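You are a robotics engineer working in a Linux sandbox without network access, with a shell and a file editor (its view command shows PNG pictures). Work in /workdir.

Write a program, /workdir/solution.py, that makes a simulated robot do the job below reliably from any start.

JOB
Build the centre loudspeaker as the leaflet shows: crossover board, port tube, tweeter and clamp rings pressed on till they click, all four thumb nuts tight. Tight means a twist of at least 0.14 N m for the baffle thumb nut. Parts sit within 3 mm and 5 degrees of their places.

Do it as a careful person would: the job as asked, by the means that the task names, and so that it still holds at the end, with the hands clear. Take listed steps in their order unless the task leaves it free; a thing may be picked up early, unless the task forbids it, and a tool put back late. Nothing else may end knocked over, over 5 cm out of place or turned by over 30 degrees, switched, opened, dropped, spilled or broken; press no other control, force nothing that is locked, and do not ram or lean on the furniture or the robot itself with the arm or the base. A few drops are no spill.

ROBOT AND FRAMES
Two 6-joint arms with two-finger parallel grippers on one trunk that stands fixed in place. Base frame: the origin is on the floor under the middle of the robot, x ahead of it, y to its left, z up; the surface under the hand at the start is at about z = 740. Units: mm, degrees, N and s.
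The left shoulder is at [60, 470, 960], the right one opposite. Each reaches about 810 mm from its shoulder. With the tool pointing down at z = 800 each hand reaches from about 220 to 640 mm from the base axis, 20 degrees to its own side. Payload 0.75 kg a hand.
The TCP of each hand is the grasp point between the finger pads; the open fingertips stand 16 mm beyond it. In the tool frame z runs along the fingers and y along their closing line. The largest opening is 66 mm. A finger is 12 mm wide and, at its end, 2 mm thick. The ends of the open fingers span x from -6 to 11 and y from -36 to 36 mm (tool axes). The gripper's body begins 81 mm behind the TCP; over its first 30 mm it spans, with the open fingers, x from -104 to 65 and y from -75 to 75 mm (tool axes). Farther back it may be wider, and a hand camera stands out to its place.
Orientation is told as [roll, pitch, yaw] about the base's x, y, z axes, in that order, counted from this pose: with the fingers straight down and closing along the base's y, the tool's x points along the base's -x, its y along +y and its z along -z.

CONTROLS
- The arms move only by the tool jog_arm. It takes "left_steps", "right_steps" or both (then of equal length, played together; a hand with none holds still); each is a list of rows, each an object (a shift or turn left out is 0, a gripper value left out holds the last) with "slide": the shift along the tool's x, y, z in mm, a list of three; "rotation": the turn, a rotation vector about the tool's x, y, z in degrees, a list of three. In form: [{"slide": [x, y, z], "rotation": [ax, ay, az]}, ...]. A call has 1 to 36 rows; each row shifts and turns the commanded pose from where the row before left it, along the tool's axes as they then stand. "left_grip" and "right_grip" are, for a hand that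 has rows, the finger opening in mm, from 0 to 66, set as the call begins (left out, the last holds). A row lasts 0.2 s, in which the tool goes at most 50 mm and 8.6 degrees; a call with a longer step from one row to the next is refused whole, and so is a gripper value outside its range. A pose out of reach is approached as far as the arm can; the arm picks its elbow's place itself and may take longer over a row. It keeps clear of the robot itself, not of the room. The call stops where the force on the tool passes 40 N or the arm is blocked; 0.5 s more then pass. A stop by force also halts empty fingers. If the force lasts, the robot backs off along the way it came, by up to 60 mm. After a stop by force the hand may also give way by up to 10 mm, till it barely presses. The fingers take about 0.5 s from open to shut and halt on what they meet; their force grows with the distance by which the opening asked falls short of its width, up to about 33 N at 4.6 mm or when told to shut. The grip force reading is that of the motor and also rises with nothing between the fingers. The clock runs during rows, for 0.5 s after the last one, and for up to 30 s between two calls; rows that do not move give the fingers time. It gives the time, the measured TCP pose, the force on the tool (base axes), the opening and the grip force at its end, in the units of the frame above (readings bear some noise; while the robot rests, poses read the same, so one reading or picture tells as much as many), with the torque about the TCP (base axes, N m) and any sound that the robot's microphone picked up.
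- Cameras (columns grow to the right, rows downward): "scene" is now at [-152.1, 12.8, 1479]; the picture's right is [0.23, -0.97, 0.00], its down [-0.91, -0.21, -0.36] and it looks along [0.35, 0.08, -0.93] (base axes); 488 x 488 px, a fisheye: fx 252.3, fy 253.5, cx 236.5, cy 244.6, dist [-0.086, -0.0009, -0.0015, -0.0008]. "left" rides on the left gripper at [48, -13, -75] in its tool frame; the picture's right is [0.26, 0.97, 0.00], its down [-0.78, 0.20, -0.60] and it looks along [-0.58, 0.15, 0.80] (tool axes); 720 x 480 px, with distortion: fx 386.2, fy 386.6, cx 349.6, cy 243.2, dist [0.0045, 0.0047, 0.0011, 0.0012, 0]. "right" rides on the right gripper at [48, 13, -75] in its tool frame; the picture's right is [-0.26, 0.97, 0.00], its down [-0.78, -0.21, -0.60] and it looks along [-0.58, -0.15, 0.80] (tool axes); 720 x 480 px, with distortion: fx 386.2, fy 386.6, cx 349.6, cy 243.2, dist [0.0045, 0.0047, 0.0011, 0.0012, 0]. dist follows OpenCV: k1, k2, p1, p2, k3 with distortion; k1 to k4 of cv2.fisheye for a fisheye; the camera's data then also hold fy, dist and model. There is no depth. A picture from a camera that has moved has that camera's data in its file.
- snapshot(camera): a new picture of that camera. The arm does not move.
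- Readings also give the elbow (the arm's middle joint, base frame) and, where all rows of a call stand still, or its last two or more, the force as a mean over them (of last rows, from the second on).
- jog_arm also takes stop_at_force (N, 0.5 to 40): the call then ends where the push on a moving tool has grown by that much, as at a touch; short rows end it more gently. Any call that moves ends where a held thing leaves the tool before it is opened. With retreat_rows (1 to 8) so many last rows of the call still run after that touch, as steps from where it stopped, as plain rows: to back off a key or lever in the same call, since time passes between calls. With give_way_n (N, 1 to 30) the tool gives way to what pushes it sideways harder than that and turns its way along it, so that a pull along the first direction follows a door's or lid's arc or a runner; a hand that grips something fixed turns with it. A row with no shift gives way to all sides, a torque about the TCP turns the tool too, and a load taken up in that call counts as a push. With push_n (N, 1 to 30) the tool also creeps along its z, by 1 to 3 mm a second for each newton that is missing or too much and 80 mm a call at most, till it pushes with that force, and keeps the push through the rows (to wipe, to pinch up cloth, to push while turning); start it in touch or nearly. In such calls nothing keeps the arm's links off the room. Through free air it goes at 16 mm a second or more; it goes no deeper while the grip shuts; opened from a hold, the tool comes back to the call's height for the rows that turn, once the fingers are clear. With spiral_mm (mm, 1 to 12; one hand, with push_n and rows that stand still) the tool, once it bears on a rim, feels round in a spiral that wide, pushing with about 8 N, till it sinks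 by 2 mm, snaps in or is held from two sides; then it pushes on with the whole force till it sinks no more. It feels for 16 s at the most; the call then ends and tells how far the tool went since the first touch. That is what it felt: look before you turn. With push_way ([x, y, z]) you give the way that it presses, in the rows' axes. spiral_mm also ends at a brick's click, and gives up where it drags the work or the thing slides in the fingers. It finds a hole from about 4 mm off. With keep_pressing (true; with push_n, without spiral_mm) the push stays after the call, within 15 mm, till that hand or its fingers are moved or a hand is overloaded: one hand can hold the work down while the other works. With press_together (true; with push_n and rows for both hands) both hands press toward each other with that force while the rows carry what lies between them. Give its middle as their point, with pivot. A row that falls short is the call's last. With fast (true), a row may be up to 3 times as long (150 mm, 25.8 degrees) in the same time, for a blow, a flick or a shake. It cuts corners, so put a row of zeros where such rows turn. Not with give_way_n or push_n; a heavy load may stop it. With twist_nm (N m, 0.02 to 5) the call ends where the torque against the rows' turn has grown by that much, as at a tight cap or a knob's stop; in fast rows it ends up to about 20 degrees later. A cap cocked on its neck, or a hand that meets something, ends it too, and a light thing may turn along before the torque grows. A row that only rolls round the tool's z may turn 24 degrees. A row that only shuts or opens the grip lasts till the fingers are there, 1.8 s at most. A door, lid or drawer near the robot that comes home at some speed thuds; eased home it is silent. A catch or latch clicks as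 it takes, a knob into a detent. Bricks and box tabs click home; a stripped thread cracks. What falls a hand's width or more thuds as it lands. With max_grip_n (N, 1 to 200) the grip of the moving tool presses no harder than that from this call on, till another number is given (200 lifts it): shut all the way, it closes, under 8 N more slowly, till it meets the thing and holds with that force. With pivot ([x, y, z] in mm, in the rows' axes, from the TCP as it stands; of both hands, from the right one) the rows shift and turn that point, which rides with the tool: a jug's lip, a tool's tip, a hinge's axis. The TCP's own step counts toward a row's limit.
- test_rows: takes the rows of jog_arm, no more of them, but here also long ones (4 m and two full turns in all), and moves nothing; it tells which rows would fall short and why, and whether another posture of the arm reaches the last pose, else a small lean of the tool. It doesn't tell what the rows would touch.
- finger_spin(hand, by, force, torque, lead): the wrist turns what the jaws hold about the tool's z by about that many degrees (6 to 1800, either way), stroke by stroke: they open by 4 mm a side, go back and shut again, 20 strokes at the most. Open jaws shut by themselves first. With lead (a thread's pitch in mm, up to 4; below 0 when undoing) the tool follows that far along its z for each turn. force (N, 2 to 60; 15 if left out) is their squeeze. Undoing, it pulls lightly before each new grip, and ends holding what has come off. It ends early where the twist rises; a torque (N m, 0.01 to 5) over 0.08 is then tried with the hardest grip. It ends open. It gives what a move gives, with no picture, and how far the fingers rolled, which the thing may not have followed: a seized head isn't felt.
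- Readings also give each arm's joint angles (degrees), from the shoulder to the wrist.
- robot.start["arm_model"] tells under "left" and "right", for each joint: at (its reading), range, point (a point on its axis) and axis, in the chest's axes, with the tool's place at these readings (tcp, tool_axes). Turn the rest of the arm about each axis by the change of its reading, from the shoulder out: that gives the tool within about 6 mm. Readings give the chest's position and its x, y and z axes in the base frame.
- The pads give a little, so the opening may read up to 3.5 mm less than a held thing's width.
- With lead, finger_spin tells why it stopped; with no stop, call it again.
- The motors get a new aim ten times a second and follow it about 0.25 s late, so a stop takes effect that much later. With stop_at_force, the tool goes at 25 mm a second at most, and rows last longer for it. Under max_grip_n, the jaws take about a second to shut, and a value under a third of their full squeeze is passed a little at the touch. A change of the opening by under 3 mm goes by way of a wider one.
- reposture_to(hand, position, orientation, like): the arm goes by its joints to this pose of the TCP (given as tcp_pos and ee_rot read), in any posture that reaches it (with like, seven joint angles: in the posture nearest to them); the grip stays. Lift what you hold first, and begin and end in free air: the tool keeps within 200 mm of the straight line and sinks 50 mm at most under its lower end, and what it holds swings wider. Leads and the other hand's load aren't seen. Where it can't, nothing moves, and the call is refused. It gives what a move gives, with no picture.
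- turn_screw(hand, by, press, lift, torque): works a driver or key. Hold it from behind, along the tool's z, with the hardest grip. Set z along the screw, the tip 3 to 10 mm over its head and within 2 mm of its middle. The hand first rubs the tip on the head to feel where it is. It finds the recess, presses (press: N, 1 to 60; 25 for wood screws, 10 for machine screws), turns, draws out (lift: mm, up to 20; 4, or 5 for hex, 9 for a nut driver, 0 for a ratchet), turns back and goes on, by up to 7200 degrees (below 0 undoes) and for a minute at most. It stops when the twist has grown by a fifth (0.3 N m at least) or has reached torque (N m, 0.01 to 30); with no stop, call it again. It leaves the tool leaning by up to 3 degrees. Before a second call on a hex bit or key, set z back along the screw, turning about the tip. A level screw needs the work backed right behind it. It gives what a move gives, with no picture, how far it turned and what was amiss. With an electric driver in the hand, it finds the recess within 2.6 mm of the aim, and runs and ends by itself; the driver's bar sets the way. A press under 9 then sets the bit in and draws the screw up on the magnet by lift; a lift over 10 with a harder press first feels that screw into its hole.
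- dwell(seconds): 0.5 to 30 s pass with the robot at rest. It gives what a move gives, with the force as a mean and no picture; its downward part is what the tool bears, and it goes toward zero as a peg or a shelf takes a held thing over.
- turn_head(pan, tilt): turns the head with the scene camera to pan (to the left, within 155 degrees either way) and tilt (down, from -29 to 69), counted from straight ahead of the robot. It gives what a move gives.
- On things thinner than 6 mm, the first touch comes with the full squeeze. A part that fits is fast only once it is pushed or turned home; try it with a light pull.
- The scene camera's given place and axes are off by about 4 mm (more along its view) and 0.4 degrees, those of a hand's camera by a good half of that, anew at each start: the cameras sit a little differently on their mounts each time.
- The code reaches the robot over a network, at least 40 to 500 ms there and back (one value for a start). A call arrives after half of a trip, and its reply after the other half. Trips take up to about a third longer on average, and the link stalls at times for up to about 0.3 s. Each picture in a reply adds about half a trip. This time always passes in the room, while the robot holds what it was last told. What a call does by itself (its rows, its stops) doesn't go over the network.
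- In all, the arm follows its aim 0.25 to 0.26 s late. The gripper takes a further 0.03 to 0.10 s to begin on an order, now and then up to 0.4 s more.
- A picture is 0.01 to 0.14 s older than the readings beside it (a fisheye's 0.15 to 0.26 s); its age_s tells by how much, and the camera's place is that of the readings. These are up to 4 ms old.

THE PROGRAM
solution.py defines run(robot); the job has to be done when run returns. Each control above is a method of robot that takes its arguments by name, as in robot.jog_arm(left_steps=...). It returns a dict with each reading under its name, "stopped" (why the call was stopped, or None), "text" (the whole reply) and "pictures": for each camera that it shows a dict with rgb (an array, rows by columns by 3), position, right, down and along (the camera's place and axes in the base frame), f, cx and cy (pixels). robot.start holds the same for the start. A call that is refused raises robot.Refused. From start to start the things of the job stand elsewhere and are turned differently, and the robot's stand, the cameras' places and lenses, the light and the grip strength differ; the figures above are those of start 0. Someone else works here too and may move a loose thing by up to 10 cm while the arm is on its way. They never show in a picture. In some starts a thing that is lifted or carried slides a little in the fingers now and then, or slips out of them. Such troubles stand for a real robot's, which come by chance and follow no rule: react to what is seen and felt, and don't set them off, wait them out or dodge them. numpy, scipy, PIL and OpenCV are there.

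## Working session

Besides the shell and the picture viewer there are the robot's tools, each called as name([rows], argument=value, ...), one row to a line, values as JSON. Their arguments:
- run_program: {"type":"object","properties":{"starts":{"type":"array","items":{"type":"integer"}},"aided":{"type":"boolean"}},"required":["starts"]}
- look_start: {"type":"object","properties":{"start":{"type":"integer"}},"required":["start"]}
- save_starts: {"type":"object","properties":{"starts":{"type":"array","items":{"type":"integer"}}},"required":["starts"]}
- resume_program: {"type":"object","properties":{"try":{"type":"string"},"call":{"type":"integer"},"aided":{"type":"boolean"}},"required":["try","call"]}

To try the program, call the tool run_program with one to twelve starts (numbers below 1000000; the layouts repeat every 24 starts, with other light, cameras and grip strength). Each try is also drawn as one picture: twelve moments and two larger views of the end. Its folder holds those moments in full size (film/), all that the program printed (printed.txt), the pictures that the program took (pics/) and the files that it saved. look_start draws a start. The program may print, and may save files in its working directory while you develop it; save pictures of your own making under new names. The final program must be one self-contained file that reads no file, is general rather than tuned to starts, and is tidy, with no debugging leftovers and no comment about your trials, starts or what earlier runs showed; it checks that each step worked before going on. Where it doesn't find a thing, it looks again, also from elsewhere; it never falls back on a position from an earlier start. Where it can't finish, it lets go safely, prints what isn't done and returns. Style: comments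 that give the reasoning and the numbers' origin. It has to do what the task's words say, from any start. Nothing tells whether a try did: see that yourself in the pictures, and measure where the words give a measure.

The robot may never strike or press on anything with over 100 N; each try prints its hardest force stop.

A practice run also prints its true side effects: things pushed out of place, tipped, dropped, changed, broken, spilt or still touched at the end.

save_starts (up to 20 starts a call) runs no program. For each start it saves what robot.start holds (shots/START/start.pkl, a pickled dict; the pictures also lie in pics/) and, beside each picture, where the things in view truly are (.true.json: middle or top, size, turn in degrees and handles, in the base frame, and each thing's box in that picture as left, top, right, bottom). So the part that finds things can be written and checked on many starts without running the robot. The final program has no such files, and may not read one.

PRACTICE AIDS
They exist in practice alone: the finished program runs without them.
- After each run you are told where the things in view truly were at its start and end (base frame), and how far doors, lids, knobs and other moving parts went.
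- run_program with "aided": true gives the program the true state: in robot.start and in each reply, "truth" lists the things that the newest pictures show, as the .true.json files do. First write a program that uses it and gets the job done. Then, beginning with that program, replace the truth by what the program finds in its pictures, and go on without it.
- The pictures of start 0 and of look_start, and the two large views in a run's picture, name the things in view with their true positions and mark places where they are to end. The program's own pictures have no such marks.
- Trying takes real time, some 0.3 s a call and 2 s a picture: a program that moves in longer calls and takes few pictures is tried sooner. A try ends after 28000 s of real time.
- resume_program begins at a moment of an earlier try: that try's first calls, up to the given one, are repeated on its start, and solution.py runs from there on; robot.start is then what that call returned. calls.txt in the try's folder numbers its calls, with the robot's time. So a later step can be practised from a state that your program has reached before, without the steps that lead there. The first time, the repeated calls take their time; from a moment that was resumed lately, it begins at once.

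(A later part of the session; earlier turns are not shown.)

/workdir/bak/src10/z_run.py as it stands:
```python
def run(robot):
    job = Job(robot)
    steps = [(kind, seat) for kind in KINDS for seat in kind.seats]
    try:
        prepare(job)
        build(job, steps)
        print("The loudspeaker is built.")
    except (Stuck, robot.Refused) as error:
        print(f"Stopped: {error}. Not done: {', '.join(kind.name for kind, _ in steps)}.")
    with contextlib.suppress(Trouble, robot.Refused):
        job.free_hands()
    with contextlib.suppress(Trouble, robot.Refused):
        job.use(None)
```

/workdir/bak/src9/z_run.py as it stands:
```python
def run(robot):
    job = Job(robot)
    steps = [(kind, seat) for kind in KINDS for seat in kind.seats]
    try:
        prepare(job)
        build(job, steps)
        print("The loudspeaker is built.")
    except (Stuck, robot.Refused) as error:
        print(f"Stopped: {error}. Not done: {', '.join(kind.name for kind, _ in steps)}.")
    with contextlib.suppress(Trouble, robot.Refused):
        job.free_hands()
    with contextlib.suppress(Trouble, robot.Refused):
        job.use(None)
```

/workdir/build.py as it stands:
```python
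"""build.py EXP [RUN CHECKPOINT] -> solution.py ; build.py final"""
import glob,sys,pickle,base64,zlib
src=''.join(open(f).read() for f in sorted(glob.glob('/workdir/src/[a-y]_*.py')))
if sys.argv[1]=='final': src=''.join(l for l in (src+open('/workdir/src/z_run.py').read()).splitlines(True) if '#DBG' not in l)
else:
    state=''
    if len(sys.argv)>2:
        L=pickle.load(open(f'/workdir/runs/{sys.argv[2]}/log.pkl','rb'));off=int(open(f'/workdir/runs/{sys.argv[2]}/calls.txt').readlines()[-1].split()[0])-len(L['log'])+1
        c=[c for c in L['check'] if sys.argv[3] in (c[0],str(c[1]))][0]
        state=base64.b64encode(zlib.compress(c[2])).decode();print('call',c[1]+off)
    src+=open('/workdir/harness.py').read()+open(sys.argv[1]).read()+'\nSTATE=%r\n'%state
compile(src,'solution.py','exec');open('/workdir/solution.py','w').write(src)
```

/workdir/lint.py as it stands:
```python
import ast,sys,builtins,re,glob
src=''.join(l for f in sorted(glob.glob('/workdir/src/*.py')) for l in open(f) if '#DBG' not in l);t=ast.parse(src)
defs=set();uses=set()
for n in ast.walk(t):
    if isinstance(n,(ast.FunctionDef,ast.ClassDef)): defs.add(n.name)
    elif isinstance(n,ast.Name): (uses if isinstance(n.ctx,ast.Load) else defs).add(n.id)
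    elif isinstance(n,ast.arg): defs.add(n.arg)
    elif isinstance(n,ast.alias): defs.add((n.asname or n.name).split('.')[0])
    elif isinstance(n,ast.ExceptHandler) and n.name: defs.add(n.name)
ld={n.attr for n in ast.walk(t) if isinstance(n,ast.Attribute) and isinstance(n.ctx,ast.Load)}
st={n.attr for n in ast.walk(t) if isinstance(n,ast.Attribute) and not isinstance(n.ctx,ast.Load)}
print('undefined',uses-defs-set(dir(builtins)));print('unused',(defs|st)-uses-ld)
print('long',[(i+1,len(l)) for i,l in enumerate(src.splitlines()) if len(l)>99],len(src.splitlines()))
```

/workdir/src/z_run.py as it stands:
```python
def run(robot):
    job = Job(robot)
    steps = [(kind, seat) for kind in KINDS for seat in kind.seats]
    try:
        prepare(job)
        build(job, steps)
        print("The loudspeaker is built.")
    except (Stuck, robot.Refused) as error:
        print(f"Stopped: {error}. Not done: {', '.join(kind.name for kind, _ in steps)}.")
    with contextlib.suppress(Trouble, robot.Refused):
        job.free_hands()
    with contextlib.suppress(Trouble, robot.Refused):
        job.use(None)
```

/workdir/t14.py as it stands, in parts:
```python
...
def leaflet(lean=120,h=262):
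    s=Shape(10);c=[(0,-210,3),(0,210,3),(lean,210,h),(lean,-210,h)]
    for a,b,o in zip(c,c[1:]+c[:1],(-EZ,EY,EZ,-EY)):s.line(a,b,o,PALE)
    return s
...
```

```bash
cd /workdir && python3 build.py final && python3 lint.py && wc solution.py && head -60 solution.py && grep -n -i -E "DBG|debug|truth|open\(|pickle|start [0-9]|trial|earlier run|imwrite|\.save" solution.py | head -40
```

```text
undefined set()
unused {'run', '_'}
long [] 3053
  3053  16876 142968 solution.py
import collections
import contextlib
import copy
import functools
import itertools
import re

import cv2
import numpy as np
from scipy.spatial.transform import Rotation

# ----------------------------------------------------------------------------
# Geometry. Poses are 4 x 4 matrices; lengths are mm and angles degrees.
# ----------------------------------------------------------------------------

EX, EY, EZ = np.eye(3)


def rot(vector):
    """Pose that turns by a rotation vector."""
    pose = np.eye(4)
    pose[:3, :3] = cv2.Rodrigues(np.radians(np.asarray(vector, float)))[0]
    return pose


def ry(angle):
    return rot(EY * angle)


def rz(angle):
    return rot(EZ * angle)


def shift(x=0.0, y=0.0, z=0.0):
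    pose = np.eye(4)
    pose[:3, 3] = x, y, z
    return pose


def inv(pose):
    out = np.eye(4)
    out[:3, :3] = pose[:3, :3].T
    out[:3, 3] = -out[:3, :3] @ pose[:3, 3]
    return out


def apply(pose, points):
    return np.asarray(points, float) @ pose[:3, :3].T + pose[:3, 3]


def norm(vectors):
    return np.linalg.norm(vectors, axis=-1)


def unit(vectors):
    vectors = np.asarray(vectors, float)
    return vectors / np.maximum(norm(vectors), 1e-9)[..., None]


def wrap(angle, period=360.0):
```

```bash
cd /workdir && cat build.py && ls src && head -20 src/a_geometry.py && cat src/z_run.py
```

```text
"""build.py EXP [RUN CHECKPOINT] -> solution.py ; build.py final"""
import glob,sys,pickle,base64,zlib
src=''.join(open(f).read() for f in sorted(glob.glob('/workdir/src/[a-y]_*.py')))
if sys.argv[1]=='final': src=''.join(l for l in (src+open('/workdir/src/z_run.py').read()).splitlines(True) if '#DBG' not in l)
else:
    state=''
    if len(sys.argv)>2:
        L=pickle.load(open(f'/workdir/runs/{sys.argv[2]}/log.pkl','rb'));off=int(open(f'/workdir/runs/{sys.argv[2]}/calls.txt').readlines()[-1].split()[0])-len(L['log'])+1
        c=[c for c in L['check'] if sys.argv[3] in (c[0],str(c[1]))][0]
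        state=base64.b64encode(zlib.compress(c[2])).decode();print('call',c[1]+off)
    src+=open('/workdir/harness.py').read()+open(sys.argv[1]).read()+'\nSTATE=%r\n'%state
compile(src,'solution.py','exec');open('/workdir/solution.py','w').write(src)
a_geometry.py
b_shapes.py
c_kinematics.py
d_view.py
e_gripper.py
f_parts.py
g_calibration.py
h_world.py
i_arm.py
j_grasps.py
k_bench.py
l_handling.py
m_cabinet.py
n_job.py
o_steps.py
z_run.py
import collections
import contextlib
import copy
import functools
import itertools
import re

import cv2
import numpy as np
from scipy.spatial.transform import Rotation

# ----------------------------------------------------------------------------
# Geometry. Poses are 4 x 4 matrices; lengths are mm and angles degrees.
# ----------------------------------------------------------------------------

EX, EY, EZ = np.eye(3)


def rot(vector):
    """Pose that turns by a rotation vector."""
def run(robot):
    job = Job(robot)
    steps = [(kind, seat) for kind in KINDS for seat in kind.seats]
    try:
        prepare(job)
        build(job, steps)
        print("The loudspeaker is built.")
    except (Stuck, robot.Refused) as error:
        print(f"Stopped: {error}. Not done: {', '.join(kind.name for kind, _ in steps)}.")
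    with contextlib.suppress(Trouble, robot.Refused):
        job.free_hands()
    with contextlib.suppress(Trouble, robot.Refused):
        job.use(None)
```

```bash
cd /workdir && cat src/n_job.py src/o_steps.py
```

```text
# ----------------------------------------------------------------------------
# Fitting the parts.
# ----------------------------------------------------------------------------

# Where to try for a hole, in turn. The parts have about 1 mm of play.
PROBES = [(0, 0, 0)] * 2 + around(1.2, 0, 90) + around(2.2, 0)
THREAD = 6.0  # how far above its seat a nut meets the thread, whose pitch is 1 mm


def drop(kind):
    """How far a part goes into the baffle by itself, the fingertips staying over it."""
    tips = kind.seats[0][2, 3] + kind.grip[2]
    return FRONT + 3 - tips if kind in (TWEETER, TUBE, WOOFER) else 0.0


class Fitting(Workplace):
    def leaves(self, part, seat):
        """The grasps that can bring a part to a seat."""
        # The fingers thicken upward, so next to a wall a pad must go in aslant.
        # Its low edge then comes down 3.5 mm short of the rib on that side.
        slants = (10, -10, 13, -13, 16, -16, 19, -19) if part.kind is PAD else (0,)
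        spared = drop(part.kind)
        for slant in slants:
            pose = self.cabinet.pose @ seat @ motion(
                np.r_[-2 * np.sign(slant), 0, abs(slant) / 3 + spared, 0, slant, 0], 3.3 * EZ)
            found = grasps(self.arms, part, pose, ROOM_TO_LEAVE, LEANS[:7])
            if found:
                break
        return {key: grasp._replace(tool=shift(z=-spared) @ grasp.tool)
                for key, grasp in found.items()}

    def choose(self, kind, seat):
        """A part for a seat, and the grasps to take it and to leave it there.

        Parts that no one hand can both take and leave are first moved.
        """
        for attempt in range(9):
            parts = self.world.loose(kind)
            if not parts:
                self.find_parts()
                parts = self.world.loose(kind)
            if not parts:
                raise Stuck(f"a {kind.name} is nowhere to be seen")
            parts = list(filter(self.in_cabinet, parts)) or parts
            leaves = self.leaves(parts[0], seat)
            if not leaves:
                raise Stuck(f"no hand reaches the place of the {kind.name}")
            # A hand at the end of its reach cannot make good a slip, so such
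            # grasps are kept for when moving the part has not helped.
            best = min(leaves.values(), key=lambda grasp: grasp.cost)
            leaves = {key: grasp for key, grasp in leaves.items()
                      if grasp.cost < best.cost + 5 + attempt ** 2}

            def pair(part, pose):
                return best_pair(grasps(self.arms, part, pose, ROOM_TO_TAKE, LEANS[:7]), leaves)

            def within_reach(part, pose):
                return grasps({leave.arm for leave in leaves.values()}, part, pose, ROOM_TO_TAKE)

            pairs = [(part, pair(part, part.pose)) for part in parts if part.upright]
            pairs = [(part, *both) for part, both in pairs if both]
            if pairs:
                return min(pairs, key=lambda found: found[1].cost + found[2].cost)
            wish = near(best.arm.side)
            parts.sort(key=lambda part: tilt_of(part.pose) + wish(part.middle[None])[0])
            remedies = (lambda part: self.move_aside(part, wish, functools.partial(pair, part)),
                        lambda part: not within_reach(part, part.pose) and self.move_aside(
                            part, wish, functools.partial(within_reach, part)),
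                        self.unblock, lambda part: self.move_aside(part, wish),
                        self.rake, self.fetch)
            if not any(remedy(part) for remedy in remedies for part in parts) and attempt > 3:
                break
        raise Stuck(f"no hand gets the {kind.name} to its place")

    def over(self, arm, seat, height=0.0):
        """The tool's pose that holds its load at a height over a seat."""
        return shift(z=height) @ self.cabinet.pose @ seat @ inv(arm.hold)

    def offset(self, arm, seat):
        """The step from a seat to the load, in the cabinet's axes."""
        return difference(inv(self.cabinet.pose) @ arm.pose() @ arm.hold, seat)

    def look_at_both(self, arm, seat, fresh=False):
        """Measure the load and the cabinet, and see that they can be brought together."""
        part = arm.load
        self.find_cabinet(self.check_hold(arm, fresh))
        tool = self.over(arm, seat, 7)
        if (not arm.reaches(tool, 10)
                or self.world.clearance(arm.points(tool, arm.gap), (part,)) < -2):
            raise Trouble(f"the {part.name} has turned too far in the fingers")

    def stage(self, arm, seat):
        """Bring the load over the cabinet, and measure how it is held."""
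        kind = arm.load.kind
        height = max(kind.entry + 22, STUD_TOP + 15 - seat[2, 3])
        # A little toward the camera, the dark hole is not behind the part's end.
        arm.travel(arm.raised(self.over(arm, seat, height) @ shift(15 * (kind is TUBE)), 0))
        self.look_at_both(arm, seat, fresh=True)

    def line_up(self, arm, seat):
        """Bring the load to just over the rim of its seat."""
        entry = arm.load.kind.entry
        arm.glide(self.over(arm, seat, entry + 9), 5)
        self.look_at_both(arm, seat)
        for height in (6, 4, 3, 2.5, 2.5):
            arm.glide(self.over(arm, seat, entry + height))
            if height < 5 and norm(self.offset(arm, seat)[:2]) < 0.7:
                break
        print('  over', height, self.offset(arm, seat).round(1))  #DBG

    def lower(self, arm, seat, height):
        """Let the load down toward a height over its seat; how much higher it stays."""
        arm.glide(self.over(arm, seat, height), 3, push=0, rest=1)
        print('  lower', round(height, 1), self.offset(arm, seat).round(1), arm.force.round(), N())  #DBG
        return self.offset(arm, seat)[2] - height

    def descend(self, arm, seat):
        """Let the load down through the rim; False if it catches on the way."""
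        kind = arm.load.kind
        rest = THREAD - 0.5 if kind is NUT else drop(kind)
        if kind in (BOARD, RING):
            # These have least play, and sit firmly enough to be rubbed round.
            self.lower(arm, seat, kind.entry - 6)
            if self.offset(arm, seat)[2] > 0.6 * kind.entry and not arm.clicked:
                arm.jog([], rest=2, push_n=7, spiral_mm=3,
                        push_way=list(-forward(arm.side, arm.joints)[2, :3]))
                arm.relax()
                print('  feel', self.offset(arm, seat).round(1), arm.force.round(), N())  #DBG
            return arm.clicked or self.offset(arm, seat)[2] < 0.6 * kind.entry
        # The first steps are short, lest a part that has caught turn in the fingers.
        # Later on, rubbing alone holds it back by up to 4 mm.
        for depth, lag in ((7, 3.5), (13, 3.5), (27, 7), (42, 7), (57, 7)):
            height = kind.entry - depth
            if height > rest + 5 and self.lower(arm, seat, height) > lag:
                return False
        self.lower(arm, seat, rest - 1.5)
        if kind is NUT and self.offset(arm, seat)[2] < rest + 3:
            # It might as well have tipped and gone down beside the stud.
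            self.look_at_both(arm, seat)
            print('  on stud', self.offset(arm, seat).round(1))  #DBG
            if norm(self.offset(arm, seat)[:2]) > 4.5 or tilt_of(arm.load.pose) > 10:
                return False
        return arm.clicked or self.offset(arm, seat)[2] < rest + 3

    def touch(self, arm, part, gap, turn=0):
        """Set the fingertips on a part's top; how much higher it is than believed."""
        top = apply(part.pose, (*part.kind.grip[:2], part.kind.top))
        tool = levelled(part.pose) @ inv(arm.hold)
        tool = rz(turn * np.sign(arm.roll_left(-1) - arm.roll_left())) @ tool
        lowest = min(BLADE[:2, 0], key=lambda corner: tool[2, :3] @ corner)
        point = TIP + (lowest - TIP) * min((180 - tilt_of(tool)) / 10, 1)
        tool = shift(*top - apply(tool, point)) @ tool
        if norm(arm.miss(tool)[:2]) > 45:
            self.use(arm).travel(arm.backed(tool, 80))
        arm.glide(shift(z=20) @ tool, grip=gap)
        arm.creep(tool, (9, 5, 3))
        arm.glide(shift(z=-3) @ tool, 2, push=0, rest=1)
        print('  touch', (-arm.miss(tool)[:3]).round(1), arm.force.round(), N())  #DBG
        return -arm.miss(tool)[2]

    def bed_in(self, arm, pad, aim, gap):
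        """Push a pad that was let go aslant up to its rib, till it feels flat."""
        tool = self.over(arm, aim, 0.5)
        way = np.sign(aim[0, 2]) * self.cabinet.pose[:3, 0]
        for beyond in np.add((4.5, 7, 10), (gap - PAD.width) / 2):
            arm.glide(tool, 6)
            arm.creep(tool, (beyond - 2, beyond, beyond, 0), way)
            arm.glide(arm.backed(tool, 35), 6)
            # A pad that still lies on a rib is 5 mm higher under one finger.
            high = self.touch(arm, pad, 22) > 2
            arm.glide(arm.backed(tool, 35), 6)
            arm.glide(arm.backed(tool, 80), grip=gap)
            if not high:
                return
        raise Trouble("the felt pad does not lie flat")

    def press(self, arm, most):
        """Press straight down, ever harder, until it has clicked."""
        if not arm.clicked:
            for force in span(4, most, 4):
                reply = arm.follow([arm.joints], push=force, rest=2)
                print('  press', force, apply(inv(self.cabinet.pose) @ arm.pose(), TIP).round(1), arm.force.round(), arm.gap)  #DBG
                if arm.clicked or reply["stopped"]:
                    break
            arm.follow([arm.joints], push=0)
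        return arm.clicked

    def press_home(self, arm, part):
        """Press on the top of a part that lies in its seat until it clicks."""
        for turn in (0, 25, -25):
            self.touch(arm, part, 2 * part.kind.crown - 2, turn)
            self.press(arm, 18)
            arm.glide(arm.backed(arm.pose(), 35), 6)
            if arm.clicked:
                return
        raise Trouble(f"the {part.name} does not click")

    def inspect(self, arm, part, seat, proud=0.0):
        """See that a part that was let go lies in its seat, or up to proud above."""
        def views():
            yield arm.look()
            yield from self.look_closely(apply(part.pose, EZ * kind.top), min(kind.size, 90), 3)

        kind, best = part.kind, Fit(part.pose)
        part.seat, part.pose = None, self.cabinet.pose @ seat
        arm.grip(OPEN)
        for view in views():
            self.find_cabinet(view)
            part.pose = self.cabinet.pose @ seat
            for spread in ((1, 1.5, 1), (1.5, 5, 4), (5, 3, 3)):
                fit = view.locate(kind.shape, part.pose, leeway(kind, seat, *spread),
                                  self.world.cover(part, *self.world.things * (kind is BAFFLE)))
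                miss = difference(inv(self.cabinet.pose) @ fit.pose, seat)
                print('  seen %.2f' % fit.share, fit.count, miss.round(1), N())  #DBG
                # The task allows 3 mm and 5 degrees, and a seat leaves less play than
                # that. So a part that has missed it shows by lying high or aslant.
                if (fit.good(max(best.share - 0.05, 0.66), 12) and miss[2] < 2.2 + proud
                        and norm(miss[3:]) < 3.5 + proud and norm(miss[:2]) < 5):
                    part.pose = fit.pose if miss[2] > 2.2 else part.pose
                    return
                best = fit if fit.good(best.share, 12) else best
        if best.good(0.66, 12):
            part.pose = best.pose
            raise Trouble(f"the {part.name} did not go all the way in")
        if not (kind.crown and arm.clicked):  # the click is proof enough
            raise Lost(part, "is not to be seen in its place")

    def insert(self, kind, seat):
        """Take a part of a kind and put it into a seat; returns the part."""
        part, take, leave = self.choose(kind, seat)
        arm = self.use(take.arm)
        aim = inv(self.cabinet.pose) @ leave.tool @ inv(take.tool) @ part.pose
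        if kind is BAFFLE:
            # Once it is in the hand, it hides the cabinet from that hand.
            arm.travel(arm.raised(leave.tool, 60), grip=OPEN)
            self.find_cabinet(arm.look())
        self.pick(part, take)
        self.world.tried.append(leave.tool)
        arm.clicked = False
        for n, aside in enumerate(PROBES):
            if n % 4 == 0:
                self.stage(arm, aim)
            self.line_up(arm, shift(*aside) @ aim)
            if self.descend(arm, shift(*aside) @ aim):
                break
            arm.glide(shift(z=kind.entry + 4 - self.offset(arm, aim)[2]) @ arm.pose(), 4)
        else:
            raise Trouble(f"the {kind.name} does not go in")
        seat = seat @ rz(heading(aim[:, 1]) - 90)
        self.let_go(arm, leave.gap,
                    0 if kind is PAD else max(45, STUD_TOP + 5 - seat[2, 3] - kind.grip[2]))
        part.pose = self.cabinet.pose @ seat
        if kind is PAD:
            self.bed_in(arm, part, aim, leave.gap)
        if kind.crown and not arm.clicked:
            self.inspect(arm, part, shift(z=0.7) @ seat, proud=8)
            self.press_home(arm, part)
        if kind is NUT:
            seat = shift(z=THREAD) @ seat
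        self.inspect(arm, part, seat)
        part.seat = seat
        return part


# ----------------------------------------------------------------------------
# Running the nuts down and tightening them.
# ----------------------------------------------------------------------------

ROUND_NUT = NUT.width + 12  # an opening with which the fingers turn clear of a nut


def tight(twists):
    """Whether some readings prove the 0.14 N m asked for.

    The wrist's friction adds up to 0.05 to each, and noise 0.04 to a few.
    """
    return sum(np.greater(twists, 0.23)) >= 2 or sum(np.greater(twists, 0.19)) >= 8


def slack(nut):
    """How far a nut on its stud still is from the baffle."""
    return max(nut.seat[2, 3] - FRONT, 0.0)


def free_run(nut):
    """By how many degrees a nut can surely be turned before it meets the baffle.

    Its height is seen to within a turn; its count of turns can only be too high.
    """
    return 360 * max(THREAD - 0.4 - nut.turns, slack(nut) - 1)


class Job(Fitting):
    def at_nut(self, arm, nut, height):
        """The upright tool, rolled as it is, its tips at a height over the baffle."""
        return (flat_pose(*apply(self.cabinet.pose, (*nut.seat[:2, 3], FRONT + height)),
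                          heading((arm.pose() @ DOWN)[:, 0])) @ DOWN @ shift(*-TIP))

    def find_nut(self, arm, nut):
        """See how high a nut is on its stud, and correct the cabinet's place by it."""
        view = arm.look()
        aside = 0.3 if self.find_cabinet(view) else 1.5
        for scale in (1, 3):
            fit = view.locate(NUT.shape, nut.pose,
                              leeway(NUT, nut.pose, scale * aside, scale / 2))
            miss = difference(fit.pose, nut.pose)
            print('  nut %.2f' % fit.share, fit.count, round(slack(nut), 1), miss[:3].round(1), N())  #DBG
            if fit.good(0.55, 15):
                nut.seat = shift(z=miss[2]) @ nut.seat
                self.move_cabinet(shift(*miss[:2]) @ self.cabinet.pose)
                return True
        return False

    def roll_back(self, arm, nut, angle, height):
        """Open the fingers, turn them back for a new stroke and set them round a nut."""
        arm.grip(ROUND_NUT)
        # The hand sinks a little as it rolls; its tips must not sweep the baffle.
        if arm.miss(self.at_nut(arm, nut, 4))[2] > 0:
            arm.glide(self.at_nut(arm, nut, 9))
        arm.roll(-angle)
        if not self.find_nut(arm, nut):
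            raise Lost(self.cabinet, "has slid away")
        if norm(arm.miss(self.at_nut(arm, nut, 0))[:2]) > 6:
            raise Trouble("the thumb nut is not between the fingers")
        tool = self.at_nut(arm, nut, height + 0.7 * slack(nut))
        for _ in range(3):
            if norm(arm.miss(tool)[:2]) > 0.9 or abs(arm.miss(tool)[2]) > 1.7:
                arm.glide(tool)

    def spin(self, arm, nut):
        """Give a free nut up to a turn.

        It must stop short of the baffle: pads that slip round a nut walk it
        out of the fingers, and the whole cabinet with it.
        """
        self.roll_back(arm, nut, arm.roll_left(-1), 6)
        # A squeeze of about 6 N turns a free nut, and lets it sink in the fingers.
        arm.grip(NUT.width - 2)
        room = arm.roll_left()
        arm.roll(np.clip(free_run(nut), 0, room), twist_nm=0.08)
        turns = (room - arm.roll_left()) / 360
        nut.turns += turns
        nut.seat = shift(z=-min(turns, slack(nut))) @ nut.seat
        self.move_cabinet(self.cabinet.pose)

    def tighten(self, arm, nut):
        """Turn a nut on with the full grip, feeling the twist after each step."""
        self.roll_back(arm, nut, 200 * (arm.roll_left() < 100), 3.5)
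        arm.grip(0)
        left, step = min(arm.roll_left(), 190), 7
        while left > 0 and not tight(nut.twists) and arm.gap > NUT.width - 3:
            arm.roll(step)
            nut.twists.append(arm.twist)
            left, step = left - step, 7
            # A weak grip rides over the knurl every 30 degrees. Short steps
            # catch the peaks of the twist; after two, it takes a new hold.
            if arm.twist > 0.13:
                left, step = min(left, 60), 3
        print('  twists', np.round(nut.twists[-24:], 2), arm.gap, N(), len(nut.twists))  #DBG
        arm.grip(ROUND_NUT)

    def screw_down(self, nut):
        """Run a nut down its stud and make it tight."""
        place = apply(nut.pose, EZ * 36)
        arm = self.use(self.arms[distances(place).argmin()])
        yaw = heading(place - shoulder(arm.side)) + self.dice.uniform(-90, 90) * (nut.turns > 0)
        arm.travel(flat_pose(*place, yaw) @ DOWN @ shift(z=-TIP[2]), grip=OPEN)
        if not self.find_nut(arm, nut):
            if nut.turns > 0:
                raise Lost(self.cabinet, "has slid away")
            seat = nut.seat
            self.inspect(arm, nut, seat, proud=THREAD)
            nut.seat = seat
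            raise Trouble("the thumb nut is hard to make out")
        arm.glide(self.at_nut(arm, nut, 24))
        for stroke in range(30):
            if free_run(nut) > 50 and stroke < 12 and nut.turns < THREAD + 3:
                self.spin(arm, nut)
            else:
                self.tighten(arm, nut)
            if tight(nut.twists):
                arm.glide(arm.backed(arm.pose(), 40), 6)
                arm.grip(OPEN)
                if self.find_nut(arm, nut) and slack(nut) < 2:
                    return
                nut.twists = []
                break
        raise Trouble("a thumb nut does not get tight")

    def fit(self, kind, seat):
        """Carry out one step of the leaflet, or go on with it."""
        self.keep_station()
        begun = [part for part in self.world.fitted(kind)
                 if norm((part.seat - seat)[:2, 3]) < 1]
        part = begun[0] if begun else self.insert(kind, seat)
        if kind is NUT:
            self.screw_down(part)


# ----------------------------------------------------------------------------
# The whole job.
# ----------------------------------------------------------------------------


def persist(job, step, *arguments, tries=9):
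    """Carry out a step, putting right what goes wrong and trying again."""
    trouble, job.world.tried = None, []
    for _ in range(tries):
        try:
            if isinstance(trouble, Lost):
                job.find_again(trouble.part)
            job.free_hands()
            return step(*arguments)
        except Trouble as error:
            trouble = error
            print(f"Trying again: {trouble}.")
            print('  at', N())  #DBG
    raise Stuck(trouble)


def prepare(job):
    """Get to know the bench, and set the cabinet within reach."""
    for step in (job.find_large_things, job.calibrate, job.find_parts, job.draw_near):
        persist(job, step)
        checkpoint(job, step.__name__);step == job.find_parts and report(job)  #DBG


def build(job, steps):
    """Work through a list of steps, striking off each one that is done."""
    while steps:
        kind = steps[0][0];print('STEP', kind.name, N())  #DBG
        persist(job, job.fit, *steps[0])
        del steps[0]
        rel(job, kind.name.split()[-1] if kind is not BAFFLE else 'front');checkpoint(job, kind.name.split()[-1] + str(len(job.world.fitted(kind))))  #DBG
```

```bash
cd /workdir && cp -r src bak/src11 && python3 - <<'E'
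p='src/a_geometry.py'
s=open(p).read()
doc='''"""Build the centre loudspeaker in the order of its leaflet.

The board, the brace and two felt pads go into the cabinet; the baffle goes on
with four thumb nuts; then come the tweeter, the port tube, two woofers and two
clamp rings.

The arms' readings are millimetres and degrees off, and the parts have about a
millimetre of play. So every thing is found by fitting a model of its edges to
the pictures, and each part is measured in the hand together with its seat.
Each step is checked by sight, touch, click or twist, and tried again if need be.
"""

'''
open(p,'w').write(doc+s)
E
python3 build.py final && python3 lint.py && cp solution.py bak/final034.py && python3 -c "import solution"
```

```text
undefined set()
unused {'_', 'run'}
long [] 3065
```

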